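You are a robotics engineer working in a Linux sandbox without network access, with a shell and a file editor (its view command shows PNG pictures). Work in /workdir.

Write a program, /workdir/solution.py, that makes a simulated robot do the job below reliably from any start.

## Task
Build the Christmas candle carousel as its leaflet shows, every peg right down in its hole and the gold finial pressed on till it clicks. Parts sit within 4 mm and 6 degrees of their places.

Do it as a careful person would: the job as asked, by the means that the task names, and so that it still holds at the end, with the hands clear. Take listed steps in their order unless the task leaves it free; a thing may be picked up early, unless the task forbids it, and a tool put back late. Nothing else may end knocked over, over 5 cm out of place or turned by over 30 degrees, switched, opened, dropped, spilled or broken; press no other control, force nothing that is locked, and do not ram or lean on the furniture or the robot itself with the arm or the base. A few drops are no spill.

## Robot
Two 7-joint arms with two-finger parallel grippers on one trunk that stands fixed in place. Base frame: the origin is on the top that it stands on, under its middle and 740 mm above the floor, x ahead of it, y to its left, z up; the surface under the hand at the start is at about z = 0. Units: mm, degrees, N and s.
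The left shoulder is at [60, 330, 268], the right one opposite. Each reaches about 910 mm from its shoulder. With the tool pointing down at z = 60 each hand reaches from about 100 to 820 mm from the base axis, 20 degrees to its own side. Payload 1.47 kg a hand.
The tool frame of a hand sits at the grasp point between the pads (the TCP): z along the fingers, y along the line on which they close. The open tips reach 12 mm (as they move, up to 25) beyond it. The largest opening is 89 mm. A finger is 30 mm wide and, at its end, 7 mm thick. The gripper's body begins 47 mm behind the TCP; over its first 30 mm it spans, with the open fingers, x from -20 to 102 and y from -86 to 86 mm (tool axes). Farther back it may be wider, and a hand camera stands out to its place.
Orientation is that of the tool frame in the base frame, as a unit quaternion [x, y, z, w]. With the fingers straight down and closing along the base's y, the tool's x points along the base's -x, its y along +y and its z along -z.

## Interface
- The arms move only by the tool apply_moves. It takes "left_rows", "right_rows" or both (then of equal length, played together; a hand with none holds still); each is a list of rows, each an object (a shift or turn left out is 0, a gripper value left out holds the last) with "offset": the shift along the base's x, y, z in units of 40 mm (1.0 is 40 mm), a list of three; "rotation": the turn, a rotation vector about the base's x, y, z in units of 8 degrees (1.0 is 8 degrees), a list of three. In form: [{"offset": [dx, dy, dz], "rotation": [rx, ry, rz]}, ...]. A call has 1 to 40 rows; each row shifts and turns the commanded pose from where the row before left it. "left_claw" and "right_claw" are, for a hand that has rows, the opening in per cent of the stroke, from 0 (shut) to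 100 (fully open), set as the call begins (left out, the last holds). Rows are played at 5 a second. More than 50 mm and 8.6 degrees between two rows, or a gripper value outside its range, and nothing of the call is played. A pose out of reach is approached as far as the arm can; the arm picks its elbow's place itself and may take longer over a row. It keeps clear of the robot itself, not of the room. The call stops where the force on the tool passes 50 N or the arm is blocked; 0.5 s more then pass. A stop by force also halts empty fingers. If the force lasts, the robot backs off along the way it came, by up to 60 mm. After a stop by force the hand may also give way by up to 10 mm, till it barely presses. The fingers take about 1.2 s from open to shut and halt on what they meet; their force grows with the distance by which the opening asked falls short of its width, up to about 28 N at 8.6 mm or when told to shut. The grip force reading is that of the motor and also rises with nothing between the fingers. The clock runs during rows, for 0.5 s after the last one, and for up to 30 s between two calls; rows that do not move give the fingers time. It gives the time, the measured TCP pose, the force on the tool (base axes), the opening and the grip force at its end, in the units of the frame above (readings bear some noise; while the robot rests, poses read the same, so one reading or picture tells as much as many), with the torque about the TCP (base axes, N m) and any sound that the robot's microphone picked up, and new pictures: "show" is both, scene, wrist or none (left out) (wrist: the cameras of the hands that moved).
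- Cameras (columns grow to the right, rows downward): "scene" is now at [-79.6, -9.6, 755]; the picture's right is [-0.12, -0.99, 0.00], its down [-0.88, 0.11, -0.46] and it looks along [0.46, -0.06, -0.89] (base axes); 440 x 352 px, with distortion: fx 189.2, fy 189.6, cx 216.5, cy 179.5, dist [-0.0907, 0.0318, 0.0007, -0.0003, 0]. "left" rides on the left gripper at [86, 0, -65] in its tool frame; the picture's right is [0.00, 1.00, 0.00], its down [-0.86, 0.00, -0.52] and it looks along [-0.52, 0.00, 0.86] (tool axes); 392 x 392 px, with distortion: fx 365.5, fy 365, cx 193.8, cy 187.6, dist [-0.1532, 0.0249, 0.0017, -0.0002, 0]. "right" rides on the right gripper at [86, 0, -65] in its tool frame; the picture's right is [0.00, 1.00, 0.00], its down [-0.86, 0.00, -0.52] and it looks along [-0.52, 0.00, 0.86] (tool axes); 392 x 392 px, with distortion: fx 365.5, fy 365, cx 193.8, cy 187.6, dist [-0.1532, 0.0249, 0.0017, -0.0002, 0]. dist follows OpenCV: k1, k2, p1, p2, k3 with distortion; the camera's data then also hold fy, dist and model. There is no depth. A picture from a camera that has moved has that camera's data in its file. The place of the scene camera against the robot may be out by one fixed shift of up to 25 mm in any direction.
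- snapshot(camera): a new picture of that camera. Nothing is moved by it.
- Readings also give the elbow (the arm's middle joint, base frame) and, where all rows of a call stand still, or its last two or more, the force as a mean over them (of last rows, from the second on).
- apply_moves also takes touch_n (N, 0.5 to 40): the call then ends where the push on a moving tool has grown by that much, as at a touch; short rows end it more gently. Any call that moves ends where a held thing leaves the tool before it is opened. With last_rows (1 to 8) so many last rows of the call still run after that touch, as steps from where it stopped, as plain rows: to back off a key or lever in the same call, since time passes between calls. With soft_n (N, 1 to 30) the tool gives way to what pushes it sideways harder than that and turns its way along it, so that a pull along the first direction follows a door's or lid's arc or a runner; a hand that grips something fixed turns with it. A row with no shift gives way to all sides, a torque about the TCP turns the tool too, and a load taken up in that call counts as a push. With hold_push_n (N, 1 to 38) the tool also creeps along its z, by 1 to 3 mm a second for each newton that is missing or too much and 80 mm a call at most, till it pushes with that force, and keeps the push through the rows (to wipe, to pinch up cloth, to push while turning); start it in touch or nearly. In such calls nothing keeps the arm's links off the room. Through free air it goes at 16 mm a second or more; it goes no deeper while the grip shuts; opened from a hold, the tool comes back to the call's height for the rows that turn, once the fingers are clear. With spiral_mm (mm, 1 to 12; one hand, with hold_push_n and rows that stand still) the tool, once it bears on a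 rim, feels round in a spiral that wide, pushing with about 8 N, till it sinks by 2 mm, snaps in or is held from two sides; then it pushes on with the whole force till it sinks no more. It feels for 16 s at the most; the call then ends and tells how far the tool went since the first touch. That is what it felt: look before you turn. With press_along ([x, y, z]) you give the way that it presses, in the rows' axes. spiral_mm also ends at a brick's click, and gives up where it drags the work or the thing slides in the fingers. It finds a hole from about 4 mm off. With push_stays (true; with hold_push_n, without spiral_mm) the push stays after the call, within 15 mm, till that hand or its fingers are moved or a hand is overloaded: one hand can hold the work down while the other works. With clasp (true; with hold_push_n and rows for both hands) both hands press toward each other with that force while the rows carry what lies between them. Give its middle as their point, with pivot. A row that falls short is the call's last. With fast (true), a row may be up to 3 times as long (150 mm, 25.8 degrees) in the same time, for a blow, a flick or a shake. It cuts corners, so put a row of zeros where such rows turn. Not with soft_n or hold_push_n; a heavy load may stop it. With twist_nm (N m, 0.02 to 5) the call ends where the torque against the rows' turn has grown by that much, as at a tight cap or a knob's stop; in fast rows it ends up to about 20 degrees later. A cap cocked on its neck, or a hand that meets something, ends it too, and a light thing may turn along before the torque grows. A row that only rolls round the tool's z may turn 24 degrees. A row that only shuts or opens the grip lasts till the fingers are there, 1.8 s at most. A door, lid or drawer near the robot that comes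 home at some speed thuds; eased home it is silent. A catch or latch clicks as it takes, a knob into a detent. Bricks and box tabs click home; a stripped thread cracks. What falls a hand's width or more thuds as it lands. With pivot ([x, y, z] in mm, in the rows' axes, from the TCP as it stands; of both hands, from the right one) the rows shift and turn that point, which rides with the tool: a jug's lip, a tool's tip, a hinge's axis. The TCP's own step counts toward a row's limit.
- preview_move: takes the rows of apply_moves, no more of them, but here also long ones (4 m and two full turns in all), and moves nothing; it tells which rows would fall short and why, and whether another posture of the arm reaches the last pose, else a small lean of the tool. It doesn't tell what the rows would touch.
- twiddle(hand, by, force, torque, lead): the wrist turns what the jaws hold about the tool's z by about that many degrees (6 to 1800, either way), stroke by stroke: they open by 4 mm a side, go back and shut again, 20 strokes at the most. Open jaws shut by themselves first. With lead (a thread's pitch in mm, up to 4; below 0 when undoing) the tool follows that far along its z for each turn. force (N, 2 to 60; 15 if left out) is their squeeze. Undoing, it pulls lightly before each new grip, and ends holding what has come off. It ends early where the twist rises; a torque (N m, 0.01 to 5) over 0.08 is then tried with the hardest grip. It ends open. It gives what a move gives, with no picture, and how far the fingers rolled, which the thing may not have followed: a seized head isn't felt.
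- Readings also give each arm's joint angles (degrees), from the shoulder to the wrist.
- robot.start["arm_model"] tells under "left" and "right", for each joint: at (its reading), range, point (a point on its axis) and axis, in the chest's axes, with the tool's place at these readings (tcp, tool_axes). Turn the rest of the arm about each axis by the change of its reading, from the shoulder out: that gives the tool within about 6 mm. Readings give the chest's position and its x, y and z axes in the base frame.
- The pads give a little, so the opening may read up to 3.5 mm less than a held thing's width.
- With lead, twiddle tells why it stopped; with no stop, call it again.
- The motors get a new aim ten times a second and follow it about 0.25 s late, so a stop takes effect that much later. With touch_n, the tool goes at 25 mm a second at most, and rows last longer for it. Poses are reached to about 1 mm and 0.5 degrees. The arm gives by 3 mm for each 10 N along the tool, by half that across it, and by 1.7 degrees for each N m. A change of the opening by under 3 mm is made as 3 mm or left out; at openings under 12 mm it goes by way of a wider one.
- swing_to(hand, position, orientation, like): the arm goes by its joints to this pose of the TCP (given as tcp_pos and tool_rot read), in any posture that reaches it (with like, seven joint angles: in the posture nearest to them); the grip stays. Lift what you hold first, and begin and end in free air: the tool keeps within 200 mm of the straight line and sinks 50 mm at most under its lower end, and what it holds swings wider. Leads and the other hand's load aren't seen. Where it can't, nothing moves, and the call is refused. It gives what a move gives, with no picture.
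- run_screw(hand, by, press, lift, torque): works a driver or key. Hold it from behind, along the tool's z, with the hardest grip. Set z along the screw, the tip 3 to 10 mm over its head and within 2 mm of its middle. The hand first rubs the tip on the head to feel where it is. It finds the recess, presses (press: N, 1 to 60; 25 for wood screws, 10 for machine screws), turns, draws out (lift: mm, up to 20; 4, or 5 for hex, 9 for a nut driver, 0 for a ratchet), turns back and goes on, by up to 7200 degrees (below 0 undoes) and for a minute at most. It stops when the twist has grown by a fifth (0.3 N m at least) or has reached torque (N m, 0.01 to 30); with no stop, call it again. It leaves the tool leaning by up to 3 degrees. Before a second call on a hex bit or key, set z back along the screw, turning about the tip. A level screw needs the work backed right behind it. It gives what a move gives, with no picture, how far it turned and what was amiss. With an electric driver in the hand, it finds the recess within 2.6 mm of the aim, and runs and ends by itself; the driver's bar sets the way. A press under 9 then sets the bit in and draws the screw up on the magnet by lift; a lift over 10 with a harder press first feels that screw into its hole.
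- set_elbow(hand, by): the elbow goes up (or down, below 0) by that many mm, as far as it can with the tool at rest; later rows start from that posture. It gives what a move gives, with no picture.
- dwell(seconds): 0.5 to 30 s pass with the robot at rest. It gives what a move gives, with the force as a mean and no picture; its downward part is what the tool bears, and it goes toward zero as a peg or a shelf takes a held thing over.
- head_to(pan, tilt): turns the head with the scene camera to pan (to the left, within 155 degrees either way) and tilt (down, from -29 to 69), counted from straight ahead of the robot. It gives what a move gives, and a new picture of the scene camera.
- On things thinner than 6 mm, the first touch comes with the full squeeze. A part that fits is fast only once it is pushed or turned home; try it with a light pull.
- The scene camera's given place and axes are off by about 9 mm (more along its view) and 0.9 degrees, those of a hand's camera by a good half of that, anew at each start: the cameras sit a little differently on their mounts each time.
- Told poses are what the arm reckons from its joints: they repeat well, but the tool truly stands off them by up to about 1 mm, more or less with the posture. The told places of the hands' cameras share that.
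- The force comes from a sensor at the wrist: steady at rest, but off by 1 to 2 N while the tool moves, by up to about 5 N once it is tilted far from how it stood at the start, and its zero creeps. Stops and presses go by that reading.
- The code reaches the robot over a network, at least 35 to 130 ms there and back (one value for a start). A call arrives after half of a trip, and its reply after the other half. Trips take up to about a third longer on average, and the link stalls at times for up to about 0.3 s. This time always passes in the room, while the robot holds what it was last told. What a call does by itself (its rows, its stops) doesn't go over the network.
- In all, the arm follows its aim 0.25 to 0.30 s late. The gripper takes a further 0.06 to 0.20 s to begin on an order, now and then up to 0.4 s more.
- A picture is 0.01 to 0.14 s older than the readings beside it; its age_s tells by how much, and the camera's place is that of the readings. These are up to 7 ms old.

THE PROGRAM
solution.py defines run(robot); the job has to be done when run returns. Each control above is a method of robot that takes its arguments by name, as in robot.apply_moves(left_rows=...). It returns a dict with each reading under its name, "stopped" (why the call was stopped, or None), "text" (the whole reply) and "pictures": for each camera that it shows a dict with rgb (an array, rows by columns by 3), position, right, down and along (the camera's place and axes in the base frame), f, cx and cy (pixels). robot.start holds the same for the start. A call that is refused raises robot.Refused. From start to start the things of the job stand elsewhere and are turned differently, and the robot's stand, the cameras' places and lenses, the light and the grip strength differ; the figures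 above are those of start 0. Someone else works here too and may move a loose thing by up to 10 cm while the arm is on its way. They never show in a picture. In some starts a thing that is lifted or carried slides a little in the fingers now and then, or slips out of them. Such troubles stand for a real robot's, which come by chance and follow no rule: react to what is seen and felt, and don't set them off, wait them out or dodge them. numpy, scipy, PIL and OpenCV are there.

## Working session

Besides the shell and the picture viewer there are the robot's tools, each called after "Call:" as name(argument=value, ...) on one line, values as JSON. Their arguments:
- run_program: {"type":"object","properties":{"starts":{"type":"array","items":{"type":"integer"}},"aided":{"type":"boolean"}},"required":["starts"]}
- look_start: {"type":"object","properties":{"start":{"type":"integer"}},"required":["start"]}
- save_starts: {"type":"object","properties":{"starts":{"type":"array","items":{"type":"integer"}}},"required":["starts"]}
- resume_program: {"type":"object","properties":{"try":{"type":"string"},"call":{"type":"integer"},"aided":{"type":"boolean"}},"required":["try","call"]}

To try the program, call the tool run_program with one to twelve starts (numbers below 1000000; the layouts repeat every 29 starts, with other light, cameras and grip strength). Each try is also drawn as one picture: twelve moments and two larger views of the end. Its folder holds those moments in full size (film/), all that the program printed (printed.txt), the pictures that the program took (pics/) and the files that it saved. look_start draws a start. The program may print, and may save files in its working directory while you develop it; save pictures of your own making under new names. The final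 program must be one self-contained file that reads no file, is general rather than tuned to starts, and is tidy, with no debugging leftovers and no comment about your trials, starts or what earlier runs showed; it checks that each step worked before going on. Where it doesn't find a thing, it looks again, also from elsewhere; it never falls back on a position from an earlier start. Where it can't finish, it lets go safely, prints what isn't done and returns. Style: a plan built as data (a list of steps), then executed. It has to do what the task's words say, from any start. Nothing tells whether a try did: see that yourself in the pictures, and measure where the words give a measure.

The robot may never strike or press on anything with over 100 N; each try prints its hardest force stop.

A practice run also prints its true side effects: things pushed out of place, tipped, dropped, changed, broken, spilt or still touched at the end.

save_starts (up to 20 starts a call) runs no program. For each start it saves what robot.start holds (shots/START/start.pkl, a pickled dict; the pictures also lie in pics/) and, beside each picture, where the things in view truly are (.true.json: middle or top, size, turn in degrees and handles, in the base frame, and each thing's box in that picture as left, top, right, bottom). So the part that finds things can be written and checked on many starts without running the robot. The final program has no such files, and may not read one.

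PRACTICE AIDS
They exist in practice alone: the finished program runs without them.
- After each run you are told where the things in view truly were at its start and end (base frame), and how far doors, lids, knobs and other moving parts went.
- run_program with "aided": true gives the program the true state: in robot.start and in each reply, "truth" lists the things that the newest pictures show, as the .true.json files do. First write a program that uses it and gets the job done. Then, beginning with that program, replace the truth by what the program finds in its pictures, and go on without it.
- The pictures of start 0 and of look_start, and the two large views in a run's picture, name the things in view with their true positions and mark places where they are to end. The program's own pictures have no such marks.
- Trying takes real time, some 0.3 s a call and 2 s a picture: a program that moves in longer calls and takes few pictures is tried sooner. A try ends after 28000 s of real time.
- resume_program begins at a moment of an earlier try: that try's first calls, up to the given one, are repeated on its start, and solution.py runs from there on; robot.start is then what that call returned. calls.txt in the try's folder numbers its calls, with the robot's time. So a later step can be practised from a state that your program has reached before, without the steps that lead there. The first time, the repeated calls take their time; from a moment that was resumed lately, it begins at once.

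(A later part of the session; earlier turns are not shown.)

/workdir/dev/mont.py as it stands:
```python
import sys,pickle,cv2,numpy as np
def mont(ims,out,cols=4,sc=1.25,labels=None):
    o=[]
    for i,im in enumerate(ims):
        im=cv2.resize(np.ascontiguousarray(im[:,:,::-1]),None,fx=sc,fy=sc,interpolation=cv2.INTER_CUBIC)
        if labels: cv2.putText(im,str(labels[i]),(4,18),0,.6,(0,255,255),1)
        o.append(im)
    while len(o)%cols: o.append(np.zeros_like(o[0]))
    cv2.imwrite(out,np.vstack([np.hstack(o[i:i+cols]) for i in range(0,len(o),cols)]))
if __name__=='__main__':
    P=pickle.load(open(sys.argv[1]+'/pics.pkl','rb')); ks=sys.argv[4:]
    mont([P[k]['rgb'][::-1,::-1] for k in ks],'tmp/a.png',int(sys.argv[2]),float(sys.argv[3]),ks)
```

```bash
cd /workdir && cat src/80_builder.py; cat dev/ed.py dev/common.py dev/lk.py
```

```text
# ---------------------------------------------------------------- building

HOVER = 35.0
# Rolls in which a vane may be laid down, with their costs. From the cheap ones it comes to rest with its peg down.
VANE_LAYS = {-30: 0, -42: 0.5, -15: 0.3, 0: 0.8, 20: 2, 35: 3, -85: 12, -100: 13}
# Nearly shut, the fingers straddle the finial's spike and bear on its ball.
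PRESS_OPENING = 8.0
PRESS_GRASPS = [Grasp(turn("z", spin) @ shift(z=36 + fingertip(PRESS_OPENING)) @ DOWN, PRESS_OPENING, 0)
                for spin in range(0, 360, 30)]


class Builder:
    """Carries out the steps of the plan."""

    def __init__(self, robot):
        self.bench = Bench()
        self.crew = Crew(robot, self.bench)
        self.tried, self.inspected, self.clicked, self.surveys, self.refusals = [], {}, set(), 0, 0

    def left_of(self, step):
        return step.count - sum(not step.clicks or part in self.clicked for part in self.bench.built(step.shape))

    def carry_out(self, step):
        """Works at a step till its parts are in. Tells whether they are."""
        for _ in range(10 + 5 * step.count):
            if not self.left_of(step):
                break
            try:
                self.advance(step)
            except Trouble as trouble:
                print(f"{step.shape.name}: {trouble}")
                self.recover(trouble)
        return not self.left_of(step)

    def advance(self, step):
        """Does the next thing that the step needs: takes a part, seats it, lays it down to take it better, or presses it."""
        unpressed = [part for part in self.bench.built(step.shape) if step.clicks and part not in self.clicked]
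        if unpressed:
            self.press_home(unpressed[0])
            return
        thing = self.crew.held[0] if self.crew.held else self.next_part(step.shape)
        parent, = self.bench.built(step.parent)
        seats = [(0, parent.pose @ seat @ turn("z", spin))
                 for seat in self.bench.free_seats(step) for spin in range(0, 360, step.shape.period or 15)]
        direct = self.choose(thing, seats, step.entry + HOVER, False) if self.refusals < 2 else None
        transfer = direct or self.choose(thing, self.free_places(thing), 10 + HOVER, True)
        if not transfer:
            thing.merit -= 0.2
            raise Trouble("no hand can take it anywhere")
        if not transfer.arm.held:
            self.take(transfer, step.entry + HOVER)
        if direct:
            self.insert(transfer, step)
        else:
            self.lay_down(transfer)

    def recover(self, trouble):
        """Brings the hands into free air, and looks for what has been dropped."""
        dropped = self.crew.held if isinstance(trouble, Lost) else []
        for arm in self.crew.arms:
            if arm.held in dropped:
                self.bench.dropped.add(arm.held.shape)
                arm.let_go(0)
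            self.crew.withdraw(arm)
        for thing in dropped:
            self.relocate(thing)

    # ------------------------------------------------------------ choosing

    def next_part(self, shape):
        """The part to take next, with its pose well known. First go those that lie on a holder, then those in one."""
        if not self.bench.loose(shape):
            self.look_again()
        if not self.bench.loose(shape):
            raise Trouble("it isn't to be seen")
        thing = max(self.bench.loose(shape),
                    key=lambda one: one.merit + (0.3 if one.home else 0.6 if one.cloud[:, 2].min() > 10 else 0))
        if thing not in self.inspected and (thing.merit < SURE or not thing.home and thing.pose[2, 2] < 0.99):
            there, self.inspected[thing] = self.crew.inspect(thing)
            if not there:
                self.relocate(thing)
                raise Trouble("it wasn't where it had been")
        return thing

    def choose(self, thing, goals, above, turning):
        """The best transfer of the thing to one of the goals, by the hand that holds it or else by either; or None."""
        best = None
        for arm in [one for one in self.crew.arms if one.held] or self.crew.arms:
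            space = self.crew.space(arm, thing, [arm.other.rest_posture])
            choice = [Grasp(inv(arm.grip), arm.opening, 0)] if arm.held else grasps(thing.shape, thing.pose[2, 2] < 0.8, turning)
            shorts = (0, 2.5, 5) if thing.shape in (TREE, TOADSTOOL) or arm.held else (0,)
            best = best_transfer(space, thing, choice, goals, above, shorts, self.tried, best.cost if best else np.inf) or best
        return best

    def free_spots(self, thing):
        """The three places on the mat with the most room for a thing. Tall things need a wider berth."""
        points = np.vstack([other.cloud for other in self.bench.obstacles if other is not thing])
        spots = np.array([spot for spot in product(range(120, 520, 20), range(-520, 600, 20))
                          if -400 < spot[1] - self.bench.middle < 470], float)
        room = np.minimum(cKDTree(points[:, :2]).query(spots)[0], thing.shape.radius + 60)
        room += np.minimum(cKDTree(points[points[:, 2] > 70, :2]).query(spots)[0], 200) / 4
        room -= norm(spots - thing.centre[:2], axis=1) / 50
        for _ in range(3):
            yield spots[room.argmax()]
            room[norm(spots - spots[room.argmax()], axis=1) < 100] = -np.inf

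    def free_places(self, thing):
        """Poses on the mat in which the thing may be laid down, each after a cost for how well it can be taken again."""
        shape, goals = thing.shape, []
        spaces = [self.crew.space(arm, thing, [arm.other.rest_posture]) for arm in self.crew.arms]
        lays = [(3 * k, rest, rest) for k, rest in enumerate(rests(shape))]
        if shape is VANE:
            lays = [(cost, turn("x", roll), rests(VANE)[0]) for roll, cost in VANE_LAYS.items()]
        for (rank, spot), yaw, (cost, attitude, rest) in product(enumerate(self.free_spots(thing)), range(0, 360, 30), lays):
            place, laid = shift(*spot) @ turn("z", yaw), shape.standing(attitude)
            resting = Thing(shape, place @ rest)
            if spaces[0].gap(resting.cloud) > 15:
                cost += rank + min(10, *(unhandiness(space, resting) for space in spaces))
                goals.append((cost, place @ shift(*-moved(laid, shape.centre)[:2]) @ laid))
        return goals

    # ------------------------------------------------------------ looking again

    def look_again(self):
        self.surveys += 1
        self.crew.survey((40, -40, 0)[self.surveys % 3])

    def relocate(self, thing):
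        """Looks for a thing that isn't where it was, first round that place and then everywhere."""
        self.bench.forget(thing)
        self.bench.review(self.crew.look_round(thing.centre), self.crew.held, SURE)
        if self.bench.missing(thing.shape):
            self.look_again()

    def find_anew(self, thing):
        """Looks how a thing has come to rest."""
        _, views = self.crew.inspect(thing)
        self.bench.forget(thing)
        before = self.bench.of(thing.shape)
        self.bench.search(thing.shape, views, SURE)
        self.inspected.update({new: views for new in self.bench.of(thing.shape) if new not in before})
        if self.bench.of(thing.shape) == before:
            self.relocate(thing)

    # ------------------------------------------------------------ taking and laying down

    def take(self, transfer, lift):
        arm, thing, grasp = transfer.arm, transfer.thing, transfer.grasp
        tool, opening = thing.pose @ grasp.frame, min(STROKE, grasp.width + 2 * transfer.take_clearance)
        self.tried.append((arm, grasp))
        self.crew.park(arm.other)
        self.crew.open(arm, opening)
        self.crew.go(arm, [tool @ shift(z=-BACK_OFF), tool, shift(z=lift) @ tool])
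        self.last_look(arm, thing)
        tool = thing.pose @ grasp.frame
        arm.glide(tool @ shift(z=-BACK_OFF + 10), 10)
        touched = arm.glide(tool @ shift(z=-12), 5, touch_n=4) or arm.glide(tool, 3, touch_n=3)
        reached = not touched or apart(arm.tool, tool)[0] < 2.5
        if reached:
            arm.set_opening(0)
        if not reached or not -4 < arm.opening - grasp.width < 3:
            arm.set_opening(opening)
            arm.glide(tool @ shift(z=-BACK_OFF), 8)
            thing.merit = LIKELY
            raise Trouble("the fingers didn't shut on it" if reached else "the fingers met something on their way")
        thing.home, arm.held, arm.grip, self.refusals = None, thing, inv(grasp.frame), 0
        arm.glide(shift(z=20) @ arm.tool, 4)
        arm.glide(shift(z=lift) @ tool, 15)

    def last_look(self, arm, thing):
        """Measures a thing with the hand that is about to take it."""
        planned, view, earlier = thing.pose, arm.look(), self.inspected.pop(thing, [])
        if self.bench.in_sight(thing, [view]):
            if not self.crew.confirm(thing, [view]):
                self.relocate(thing)
                raise Trouble("it wasn't where it had been")
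            if max(apart(planned, thing.pose)) > 9:
                thing.merit = LIKELY
                raise Trouble("it has shifted")
            if earlier:
                self.bench.align([thing], earlier)
                self.crew.confirm(thing, [view] + earlier)

    def lay_down(self, transfer):
        arm, thing = transfer.arm, transfer.thing
        tool = transfer.goal @ inv(arm.grip)
        self.crew.go(arm, [shift(z=10 + HOVER) @ tool, tool, tool @ shift(z=-BACK_OFF)])
        if not arm.glide(shift(z=12) @ tool, 5, touch_n=4):
            arm.glide(shift(z=transfer.short) @ tool, 2, touch_n=1.5)
        arm.let_go(transfer.leave_clearance)
        self.refusals = 0
        arm.glide(arm.tool @ shift(z=-BACK_OFF), 6)
        self.find_anew(thing)

    # ------------------------------------------------------------ seating

    def measure(self, arm, guides, views):
        """Finds where the guides are, and how the part sits in the hand."""
        thing, hinge = arm.held, arm.tool @ shift(z=15)
        there = self.bench.register(guides, views)
        others = [other for other in self.bench.things if other is not thing]
        guesses = []
        for tilt in (0, -12, 12, -25, 25, -40, 40, -60, 60):
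            guess = Thing(thing.shape, hinge @ turn("y", tilt) @ inv(hinge) @ thing.pose)
            for spread in ((3, 0.8, 4, 2, 5, 2), (1, 0.7, 1, 1, 2, 1)):
                guess.pose = fitted(guess, views, spread, others, hinge)
            guess.merit = likeness(guess, views, others, 0.7) - abs(tilt) / 400
            guesses.append(guess)
            if guess.merit > GOOD:
                break
        best = max(guesses, key=lambda one: one.merit)
        if best.merit > LIKELY:
            thing.pose, thing.merit = nearest_twin(thing.shape, best.pose, thing.pose), best.merit
            arm.grip = inv(arm.tool) @ thing.pose
        return there

    def insert(self, transfer, step):
        arm, thing = transfer.arm, transfer.thing
        parent, = self.bench.built(step.parent)
        guides, seat, clicks = self.bench.built(*step.guides), inv(parent.pose) @ transfer.goal, arm.clicks

        def tool_at(height):
            return parent.pose @ seat @ shift(z=height) @ inv(arm.grip)

        def height():
            return (inv(parent.pose @ seat) @ thing.pose)[2, 3]

        def stops():
            return [tool_at(step.entry + HOVER), tool_at(0), tool_at(0) @ shift(z=-BACK_OFF)]

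        self.crew.open(arm.other)
        self.crew.go(arm, stops())
        self.measure(arm, guides, [arm.look()])
        if max(apart(transfer.grasp.frame, inv(arm.grip))) > 7:
            return
        self.crew.go(arm, stops())
        arm.glide(tool_at(step.entry + 12), 5, touch_n=4)
        path = self.crew.space(arm).followed(arm.joints, stops()[1:])
        swept = [arm.joints] if path is None else [arm.joints, *path]
        own = arm.look()
        views = [own] + self.crew.close_view(arm.other, thing, [own], guides, swept, (230, 270, 320))
        lookers = [arm, arm.other][:len(views)]
        for attempt in range(8):
            before = tool_at(step.entry)
            if not self.measure(arm, guides, views):
                self.bench.review(self.crew.look_round(parent.centre), self.crew.held, SURE)
                raise Trouble("its seat isn't where it was")
            distance, angle = apart(before, tool_at(step.entry))
            arm.glide(tool_at(step.entry + 5), 4)
            if angle < 4 and distance < 5 or attempt > 1:
                aside = shift(*polar(0.8 if attempt > 2 else 0, 137.5 * attempt))
                arm.settle(aside @ tool_at(step.entry + 2))
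                arm.glide(aside @ tool_at(max(step.entry - 7, transfer.short)), 1, touch_n=2.5)
                if height() < step.entry - 3:
                    for force in (3, 7):
                        if height() > transfer.short + 1:
                            arm.glide(tool_at(transfer.short or -force), 2, touch_n=force)
                    if height() < transfer.short + 2.5 + 3 * step.clicks:
                        break
                arm.glide(shift(z=step.entry + 5 - height()) @ arm.tool, 4)
            views = [looker.look() for looker in lookers]
        else:
            self.refusals += 1
            raise Trouble("it won't go in")
        if arm.clicks > clicks:
            self.clicked.add(thing)
        arm.let_go(transfer.leave_clearance)
        arm.glide(arm.tool @ shift(z=-BACK_OFF), 6)
        self.check_seated(thing, step, seat, [looker.look() for looker in lookers])

    def check_seated(self, thing, step, seat, views):
        parent, = self.bench.built(step.parent)
        thing.pose = parent.pose @ seat
        self.bench.register(self.bench.built(*step.guides), views)
        thing.pose = parent.pose @ seat
        if not self.bench.refit(thing, views, (1.5, 1.5, 3, 3, 3, 3), thing.pose):
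            self.bench.dropped.add(thing.shape)
            self.relocate(thing)
            raise Trouble("it didn't stay in its seat")
        thing.pose = nearest_twin(thing.shape, thing.pose, parent.pose @ seat if thing.shape.period else parent.pose)
        off = inv(parent.pose @ seat) @ thing.pose
        if norm(off[:3, 3]) > 3.5 + 2 * step.clicks or angle_between(off[:3, 2], UP) > 5:
            raise Trouble("it doesn't sit right")
        thing.home = parent
        self.tried.clear()

    def press_home(self, part):
        """Presses a part that sits on its seat down from above, till it clicks."""
        def cost(pair):
            arm, grasp = pair
            return awkwardness(arm, part.pose @ grasp.frame, grasp.width) + apart(arm.tool, part.pose @ grasp.frame)[1] / 180

        for arm, grasp in sorted(product(self.crew.arms, PRESS_GRASPS), key=cost):
            stops = [shift(z=BACK_OFF) @ part.pose @ grasp.frame, part.pose @ grasp.frame]
            if (arm, grasp) not in self.tried and self.crew.space(arm, part, [arm.other.rest_posture]).postures(stops):
                break
        else:
            raise Trouble("no hand can get over it")
        self.tried.append((arm, grasp))
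        self.crew.open(arm, PRESS_OPENING)
        self.crew.go(arm, stops)
        self.bench.refit(part, [arm.look()], (1.5, 1.5, 0.3, 0.3, 0.3, 0.01))
        tool, clicks = pose((part.pose @ grasp.frame)[:3, 3], stops[1][:3, :3]), arm.clicks
        arm.glide(shift(z=18) @ tool, 8)
        arm.settle(shift(z=15) @ tool, 0.6)
        arm.glide(shift(z=-4) @ tool, 2, touch_n=3)
        if apart(arm.tool, tool)[0] < 5:
            arm.press(41)
        arm.glide(stops[0], 6)
        if arm.clicks == clicks:
            raise Trouble("it didn't click")
        self.clicked.add(part)


def run(robot):
    builder = Builder(robot)
    builder.crew.rise()
    builder.crew.first_survey()
    for step in PLAN:
        if not builder.carry_out(step):
            break
    builder.crew.park(*builder.crew.arms)
    undone = [f"{builder.left_of(step)} x {step.shape.name}" for step in PLAN if builder.left_of(step)]
    print("not done: " + ", ".join(undone) if undone else "the carousel is built")
import glob
def rep(old,new,count=1):
    hits=[(f,open(f).read()) for f in sorted(glob.glob('/workdir/src/*.py'))+['/workdir/dev/trace.py'] if old in open(f).read()]
    n=sum(s.count(old) for _,s in hits)
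    assert n==count or (count is None and n), (n,old)
    for f,s in hits: open(f,'w').write(s.replace(old,new))
def between(a,b,new):
    hits=[f for f in sorted(glob.glob('/workdir/src/*.py')) if a in open(f).read()]; assert len(hits)==1,(hits,a)
    s=open(hits[0]).read(); assert s.count(a)==1,a; i=s.index(a); j=s.index(b,i+1) if b else len(s); open(hits[0],'w').write(s[:i]+new+s[j:])
import pickle,time,glob,sys,json,os
sys.path.insert(0,'/workdir/dev')
from mont import mont
for _f in sorted(glob.glob('/workdir/src/*.py')): exec(compile(open(_f).read(),_f,'exec'))
np.set_printoptions(precision=2,suppress=True,linewidth=170)
def toolpose(read,h): return pose(read[h+'_tcp_pos'],Rotation.from_quat(read[h+'_tool_rot']).as_matrix())
def load(run,mounts=None):
    P=pickle.load(open(f'/workdir/runs/{run}/pics.pkl','rb')); V={}
    if mounts is None:
        cal=pickle.load(open('/workdir/tmp/cal0.pkl','rb')); mounts={h:motion(cal[h[0].upper()]) for h in HANDS}; mounts['scene']=np.eye(4)
    for k,p in P.items():
        h=p.get('hand') or ('right' if k.startswith(('baseR','cr','rack')) else 'left')
        v=View(p,mounts[h]); v.hand=h; v.read=p.get('read')
        if h!='scene':
            v.tool=toolpose(v.read,h) if v.read else v.told@inv(CAMERA)
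            v.in_front=[Thing(fingers(round(v.read[h+'_gripper_width']) if v.read else 89),v.tool)]
        V[k]=v
    return V,mounts
def draw(v,things,size=400,crop=True,others=(),gamma=.8,pad=10,more=(),raw=False):
    uv=[v.pixels(outline(v,t.shape,t.pose,[o for o in list(others)+list(things) if o is not t])[0]) for t in things]
    al=np.vstack(uv+[np.zeros((0,2))])
    if crop and len(al): lo,hi=al.min(0),al.max(0); c=(lo+hi)/2; h=(hi-lo).max()/2+pad
    else: c=v.middle; h=v.size.max()/2-14
    sc=size/2/h*(1 if v.size[0]!=v.size[1] else -1)
    A=np.array([[sc,0,size/2-sc*c[0]],[0,sc,size/2-sc*c[1]]])
    im=(255*(cv2.warpAffine(v.image,A,(size,size),flags=cv2.INTER_CUBIC).clip(0,255)/255)**gamma).astype(np.uint8)
    uv+=[v.pixels(outline(v,t.shape,t.pose,[o for o in more if o is not t])[0]) for t in more if t not in things]
    if raw: return im
    for u,col in zip(uv,[(0,255,255),(255,0,255),(0,255,0),(80,120,255)]*20):
        for p in u@A[:,:2].T+A[:,2]: cv2.circle(im,(int(p[0]*16),int(p[1]*16)),12,col,-1,cv2.LINE_AA,4)
    return im
def show(ims,cols=4,labels=None,out='/workdir/tmp/a.png'): mont(ims,out,cols,1,labels)
def desc(T): return np.r_[T[:3,3],Rotation.from_matrix(T[:3,:3]).as_euler('ZYX',degrees=True)].round(1)
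NAMES={'carousel base':BASE,'round turntable':TURNTABLE,'toadstool':TOADSTOOL,'fir tree':TREE,'turned pillar':PILLAR,'candle':CANDLE,'three-cornered crown':CROWN,'long spindle':SPINDLE,'fan hub':HUB,'fan vane':VANE}
def truth(start):
    T={}
    for f in glob.glob(f'/workdir/shots/{start}/pics/*.true.json'):
        for t in json.load(open(f))['things']: T[(t['name'],tuple(t['centre']))]=t
    out=[]
    for t in T.values():
        s=NAMES.get(t['name'])
        if s and t['tilt']<3: out.append(Thing(s,shift(*t['centre'])@turn('z',t['yaw'])@shift(*-s.centre)))
    return out
def fit(S,P,vs,spread,others=(),hinge=None): return fitted(Thing(S,P),vs,spread,others,hinge)
def sup(v,S,F,o=()): return edge_support(v,Thing(S,F),o)[0]
SH={s.name:s for s in list(globals().values()) if isinstance(s,Shape)}
def stream(f):
    out=[]; f=open(f,'rb')
    while True:
        try: out.append(pickle.load(f))
        except Exception: return out
def mkthings(rec):
    T=[Thing(SH[n],p.copy(),None,m) for n,p,h,m in rec['things']]
    for t,(n,p,h,m) in zip(T,rec['things']): t.home=None if h is None else T[h]
    return T
class FakeRobot:
    class Refused(Exception): pass
    def __init__(s,read): s.start=read
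def mkbuilder(rec):
    b=Builder(FakeRobot(rec['read'])); b.bench.things=T=mkthings(rec); b.crew.floor=75.
    for a,r in zip(b.crew.arms,rec['arms']):
        a.mount[:]=r['mount']; a.tint=r['tint']; a.rest_posture=r['rest']; a.grip=r['grip']; a.held=None if r['held'] is None else T[r['held']]
    return b
class Run:
    def __init__(s,name):
        s.dir=glob.glob(f'/workdir/runs/{name}')[0]; s.looks={r['n']:r for r in stream(s.dir+'/looks.pkl')}; s.states=stream(s.dir+'/states.pkl')
        s.mounts=[a['mount'] for a in s.states[-1]['arms']]; s.tints=[a['tint'] for a in s.states[-1]['arms']]
    def view(s,n):
        r=s.looks[n]; b=mkbuilder(r); i=HANDS.index(r['hand']); a=b.crew.arms[i]; p=dict(r['pic']); p['rgb']=cv2.imdecode(p['rgb'],1)
        v=View(p,s.mounts[i],a.in_front(a.tool),s.tints[i]); v.n=n; v.hand=r['hand']; v.tool=a.tool; v.b=b; v.where=r['where']; return v
    def state(s,call): return mkbuilder([r for r in s.states if r['call']<=call][-1])
# lk.py run [shape name|-] n n n ... : draws looks with the model as it stood at the next look
from common import *
R=Run(sys.argv[1]); name=sys.argv[2]; ims=[]; ns=list(map(int,sys.argv[3:]))
raw=name.endswith('!'); name=name.rstrip('!')
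for n in ns:
    v=R.view(n); T=v.b.bench.things
    if len(T)<3: T=mkthings(R.states[0])
    if name=='-': ims.append(draw(v,[] if raw else T,380,crop=False))
    else:
        t=min([t for t in T if t.shape.name==name],key=lambda t:norm(v.pixels(t.centre)-v.middle))
        ims.append(draw(v,[t],380,others=T,pad=25,more=T,raw=raw))
show(ims,min(4,len(ims)),ns)
```

```bash
cd /workdir && grep -h "SOUND\|mount " runs/014_start*/log.txt | cut -c1-200; cat dev/t4.py dev/t5.py; ls runs/014_start0 runs/014_start0/film; cat runs/014_start2/printed.txt | head -30
```

```text
[11 22s] mount left [ 3.4 -2.4 -1.8 -0.2 -0.1  0.1] 0.040318729638315176
[33 64s] mount right [ 2.1 -2.1  3.2 -0.2 -0.3 -0.3] 0.10348674461181612
[142 290s] SOUND {'heard': 'thud'} take/glide
[496 930s] SOUND {'heard': 'thud'} insert/go/travel/glide
[517 972s] SOUND {'heard': 'thud'} insert/go/travel/glide
[17 35s] mount left [-2.5  1.5  6.  -0.4 -0.1  0.1] 0.03544443832029742
[38 72s] mount right [ 1.   1.6 -1.9  0.1  0.2 -0.1] 0.0734241478419589
[17 34s] mount left [-3.7 -3.2 -2.8 -0.2  0.   0. ] 0.20919885540381244
[38 73s] mount right [ -0.5  -2.4 -11.9  -0.6  -0.4   0. ] 0.08943655078444124
[412 767s] SOUND {'heard': 'thud'} insert/go/travel/glide
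[582 1074s] SOUND {'heard': 'snap'} press_home/press
[18 39s] mount left [ 1.5  0.7  3.  -0.   0.2  0.1] 0.06394816140965531
[39 75s] mount right [-2.6  2.2  6.9 -0.6  0.1  0.1] 0.053537138791921485
[684 1233s] SOUND {'heard': 'snap'} press_home/press
[17 36s] mount left [-0.2 -0.2 -5.1 -0.1  0.3 -0.3] 0.06138607715006117
[37 71s] mount right [-1.9  2.   2.7  0.5  0.6  0.2] 0.0955544398460573
[502 910s] SOUND {'left hand out of reach, approached as far as the arm can': "row 2 (row 2: the arm would meet the robot's body; short by 5.0 mm and 0.0 degrees)"} take/glide
[503 911s] SOUND {'left hand out of reach, approached as far as the arm can': "row 1 (row 1: the arm would meet the robot's body; short by 30.0 mm and 0.0 degrees)"} insert/go/travel/glide
[504 912s] SOUND {'left hand out of reach, approached as far as the arm can': "row 1 (row 1: the arm would meet the robot's body; short by 30.0 mm and 0.0 degrees)"} insert/go/travel/glide
[505 914s] SOUND {'left hand out of reach, approached as far as the arm can': "row 1 (row 1: the arm would meet the robot's body; short by 30.0 mm and 0.0 degrees)"} insert/go/travel/glide
[506 915s] SOUND {'left hand out of reach, approached as far as the arm can': "row 1 (row 1: the arm would meet the robot's body; short by 30.0 mm and 0.0 degrees)"} insert/go/travel/glide
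[507 917s] SOUND {'left hand out of reach, approached as far as the arm can': "row 1 (row 1: the arm would meet the robot's body; short by 30.0 mm and 0.0 degrees)"} insert/go/travel/glide
[508 918s] SOUND {'left hand out of reach, approached as far as the arm can': "row 1 (row 1: the arm would meet the robot's body; short by 30.0 mm and 0.0 degrees)"} insert/go/travel/glide
[509 920s] SOUND {'left hand out of reach, approached as far as the arm can': "row 1 (row 1: the arm would meet the robot's body; short by 30.0 mm and 0.0 degrees)"} insert/go/travel/glide
[510 920s] SOUND {'left hand out of reach, approached as far as the arm can': "row 1 (row 1: the arm would meet the robot's body; short by 30.0 mm and 0.0 degrees)"} insert/go/travel/glide
[511 922s] SOUND {'left hand out of reach, approached as far as the arm can': "row 1 (row 1: the arm would meet the robot's body; short by 30.0 mm and 0.0 degrees)"} insert/go/travel/glide
[512 923s] SOUND {'left hand out of reach, approached as far as the arm can': "row 1 (row 1: the arm would meet the robot's body; short by 30.0 mm and 0.0 degrees)"} insert/go/travel/glide
[513 925s] SOUND {'left hand out of reach, approached as far as the arm can': "row 1 (row 1: the arm would meet the robot's body; short by 30.0 mm and 0.0 degrees)"} insert/go/travel/glide
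[514 926s] SOUND {'left hand out of reach, approached as far as the arm can': "row 1 (row 1: the arm would meet the robot's body; short by 30.0 mm and 0.0 degrees)"} insert/go/travel/glide
[515 928s] SOUND {'left hand out of reach, approached as far as the arm can': "row 1 (row 1: the arm would meet the robot's body; short by 30.0 mm and 0.0 degrees)"} insert/go/travel/glide
[516 929s] SOUND {'left hand out of reach, approached as far as the arm can': "row 1 (row 1: the arm would meet the robot's body; short by 30.0 mm and 0.0 degrees)"} insert/go/travel/glide
[517 931s] SOUND {'left hand out of reach, approached as far as the arm can': "row 1 (row 1: the arm would meet the robot's body; short by 30.0 mm and 0.0 degrees)"} insert/go/travel/glide
[518 931s] SOUND {'left hand out of reach, approached as far as the arm can': "row 1 (row 1: the arm would meet the robot's body; short by 30.0 mm and 0.0 degrees)"} insert/go/travel/glide
[519 933s] SOUND {'left hand out of reach, approached as far as the arm can': "row 1 (row 1: the arm would meet the robot's body; short by 30.0 mm and 0.0 degrees)"} insert/go/travel/glide
[520 934s] SOUND {'left hand out of reach, approached as far as the arm can': "row 1 (row 1: the arm would meet the robot's body; short by 30.0 mm and 0.0 degrees)"} insert/go/travel/glide
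[521 936s] SOUND {'left hand out of reach, approached as far as the arm can': "row 1 (row 1: the arm would meet the robot's body; short by 30.0 mm and 0.0 degrees)"} insert/go/travel/glide
[522 937s] SOUND {'left hand out of reach, approached as far as the arm can': "row 1 (row 1: the arm would meet the robot's body; short by 30.0 mm and 0.0 degrees)"} insert/go/travel/glide
[523 939s] SOUND {'left hand out of reach, approached as far as the arm can': "row 1 (row 1: the arm would meet the robot's body; short by 30.0 mm and 0.0 degrees)"} insert/go/travel/glide
[524 940s] SOUND {'left hand out of reach, approached as far as the arm can': "row 1 (row 1: the arm would meet the robot's body; short by 30.0 mm and 0.0 degrees)"} insert/go/travel/glide
[525 942s] SOUND {'left hand out of reach, approached as far as the arm can': "row 1 (row 1: the arm would meet the robot's body; short by 30.0 mm and 0.0 degrees)"} insert/go/travel/glide
[526 942s] SOUND {'left hand out of reach, approached as far as the arm can': "row 1 (row 1: the arm would meet the robot's body; short by 30.0 mm and 0.0 degrees)"} insert/go/travel/glide
[527 944s] SOUND {'left hand out of reach, approached as far as the arm can': "row 1 (row 1: the arm would meet the robot's body; short by 30.0 mm and 0.0 degrees)"} insert/go/travel/glide
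[528 945s] SOUND {'left hand out of reach, approached as far as the arm can': "row 1 (row 1: the arm would meet the robot's body; short by 30.0 mm and 0.0 degrees)"} insert/go/travel/glide
[529 947s] SOUND {'left hand out of reach, approached as far as the arm can': "row 1 (row 1: the arm would meet the robot's body; short by 30.0 mm and 0.0 degrees)"} insert/go/travel/glide
[530 948s] SOUND {'left hand out of reach, approached as far as the arm can': "row 1 (row 1: the arm would meet the robot's body; short by 30.0 mm and 0.0 degrees)"} insert/go/travel/glide
[531 950s] SOUND {'left hand out of reach, approached as far as the arm can': "row 1 (row 1: the arm would meet the robot's body; short by 30.0 mm and 0.0 degrees)"} insert/go/travel/glide
[532 950s] SOUND {'left hand out of reach, approached as far as the arm can': "row 1 (row 1: the arm would meet the robot's body; short by 30.0 mm and 0.0 degrees)"} insert/go/travel/glide
[17 35s] mount left [ 4.4 -4.5  0.4 -0.   0.2  0.1] 0.0863585127685127
[38 75s] mount right [-3.5 -4.1 -6.5  0.1 -0.4 -0.3] 0.07346646045159844
[547 1014s] SOUND {'heard': 'snap'} press_home/press
from common import *
for name in sys.argv[1:]:
    R=Run(name); b=mkbuilder(R.states[0]); V=[R.view(n) for n,r in R.looks.items() if 'overview' in r['where'] and 'first' in r['where']]
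    b.bench.things=b.bench.of(BASE); t0=time.time(); b.bench.review(V); print(name,round(time.time()-t0),[(t.shape.name[:5],round(float(t.merit),2)) for t in b.bench.things],{s.name:b.bench.missing(s) for s in INVENTORY if b.bench.missing(s)})
from common import *
R=Run('013_start1'); b=R.state(108); t=b.bench.loose(TREE)[0]; t0=time.time(); g=b.free_places(t); print(time.time()-t0,len(g))
for c,p in sorted(g,key=lambda x:x[0])[::6]: print(round(c,1),desc(p),p[:3,2])
tr=b.choose(t,g,45,True); print(time.time()-t0,desc(tr.goal),tr.goal[:3,2],tr.cost); t.pose=tr.goal
def direct(b,t,step):
    p,=b.bench.built(step.parent); return b.choose(t,[(0,p.pose@s@turn('z',k)) for s in b.bench.free_seats(step) for k in range(0,360,step.shape.period or 15)],step.entry+HOVER,False)
tr=direct(b,t,PLAN[1]); print(tr and tr.cost)
for st in (1,3,4):
    b=Run(f'013_start{st}'); b=mkbuilder([s for s in b.states if all(a['held'] is None for a in s['arms'])][-1])
    for t in b.bench.loose(VANE):
        t0=time.time(); tr=direct(b,t,PLAN[-1]); k='direct'
        if not tr: tr=b.choose(t,b.free_places(t),45,True); k='relay'
        print(st,desc(t.pose),k,tr and (tr.arm.hand,round(tr.cost,1),desc(tr.grasp.frame),desc(tr.goal)),round(time.time()-t0,1))
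runs/014_start0:
calls.txt
film.png
log.txt
looks.pkl
printed.txt
solution.py
states.pkl
turntable: it wasn't where it had been
crown: the crown slipped out of the right hand
crown: the crown slipped out of the right hand
finial: the left arm stopped in row 4 (left hand): the held thing left the tool; the commanded pose is now the measured one
finial: the left arm stopped in row 3 (left hand): the held thing left the tool; the commanded pose is now the measured one
finial: the left arm stopped in row 4 (left hand): the held thing left the tool; the commanded pose is now the measured one
finial: the left arm stopped in row 1 (left hand): the held thing left the tool; the commanded pose is now the measured one
(steps[k:k + 40], **options)["stopped"] for k in range(0, len(steps), 40)):
       ~~~^^^^^^^^^^^^^^^^^^^^^^^^^^^^^^^^^^^^^^^^^^^^^^^^^^^^^^^^^^^^^^^^^^^^^^^^^^^^^^^^^^^^
  File "solution.py", line 1178, in <genexpr>
    if any(self.play(steps[k:k + 40], **options)["stopped"] for k in range(0, len(steps), 40)):
           ~~~~~~~~~^^^^^^^^^^^^^^^^^^^^^^^^^^^^
  File "solution.py", line 1170, in play
    raise Trouble(f"the {self.hand} arm {reply['stopped']}")
<run_path>.Trouble: the left arm stopped in row 4 (left hand): the held thing left the tool; the commanded pose is now the measured one
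ls: cannot access 'runs/014_start0/film': No such file or directory
```

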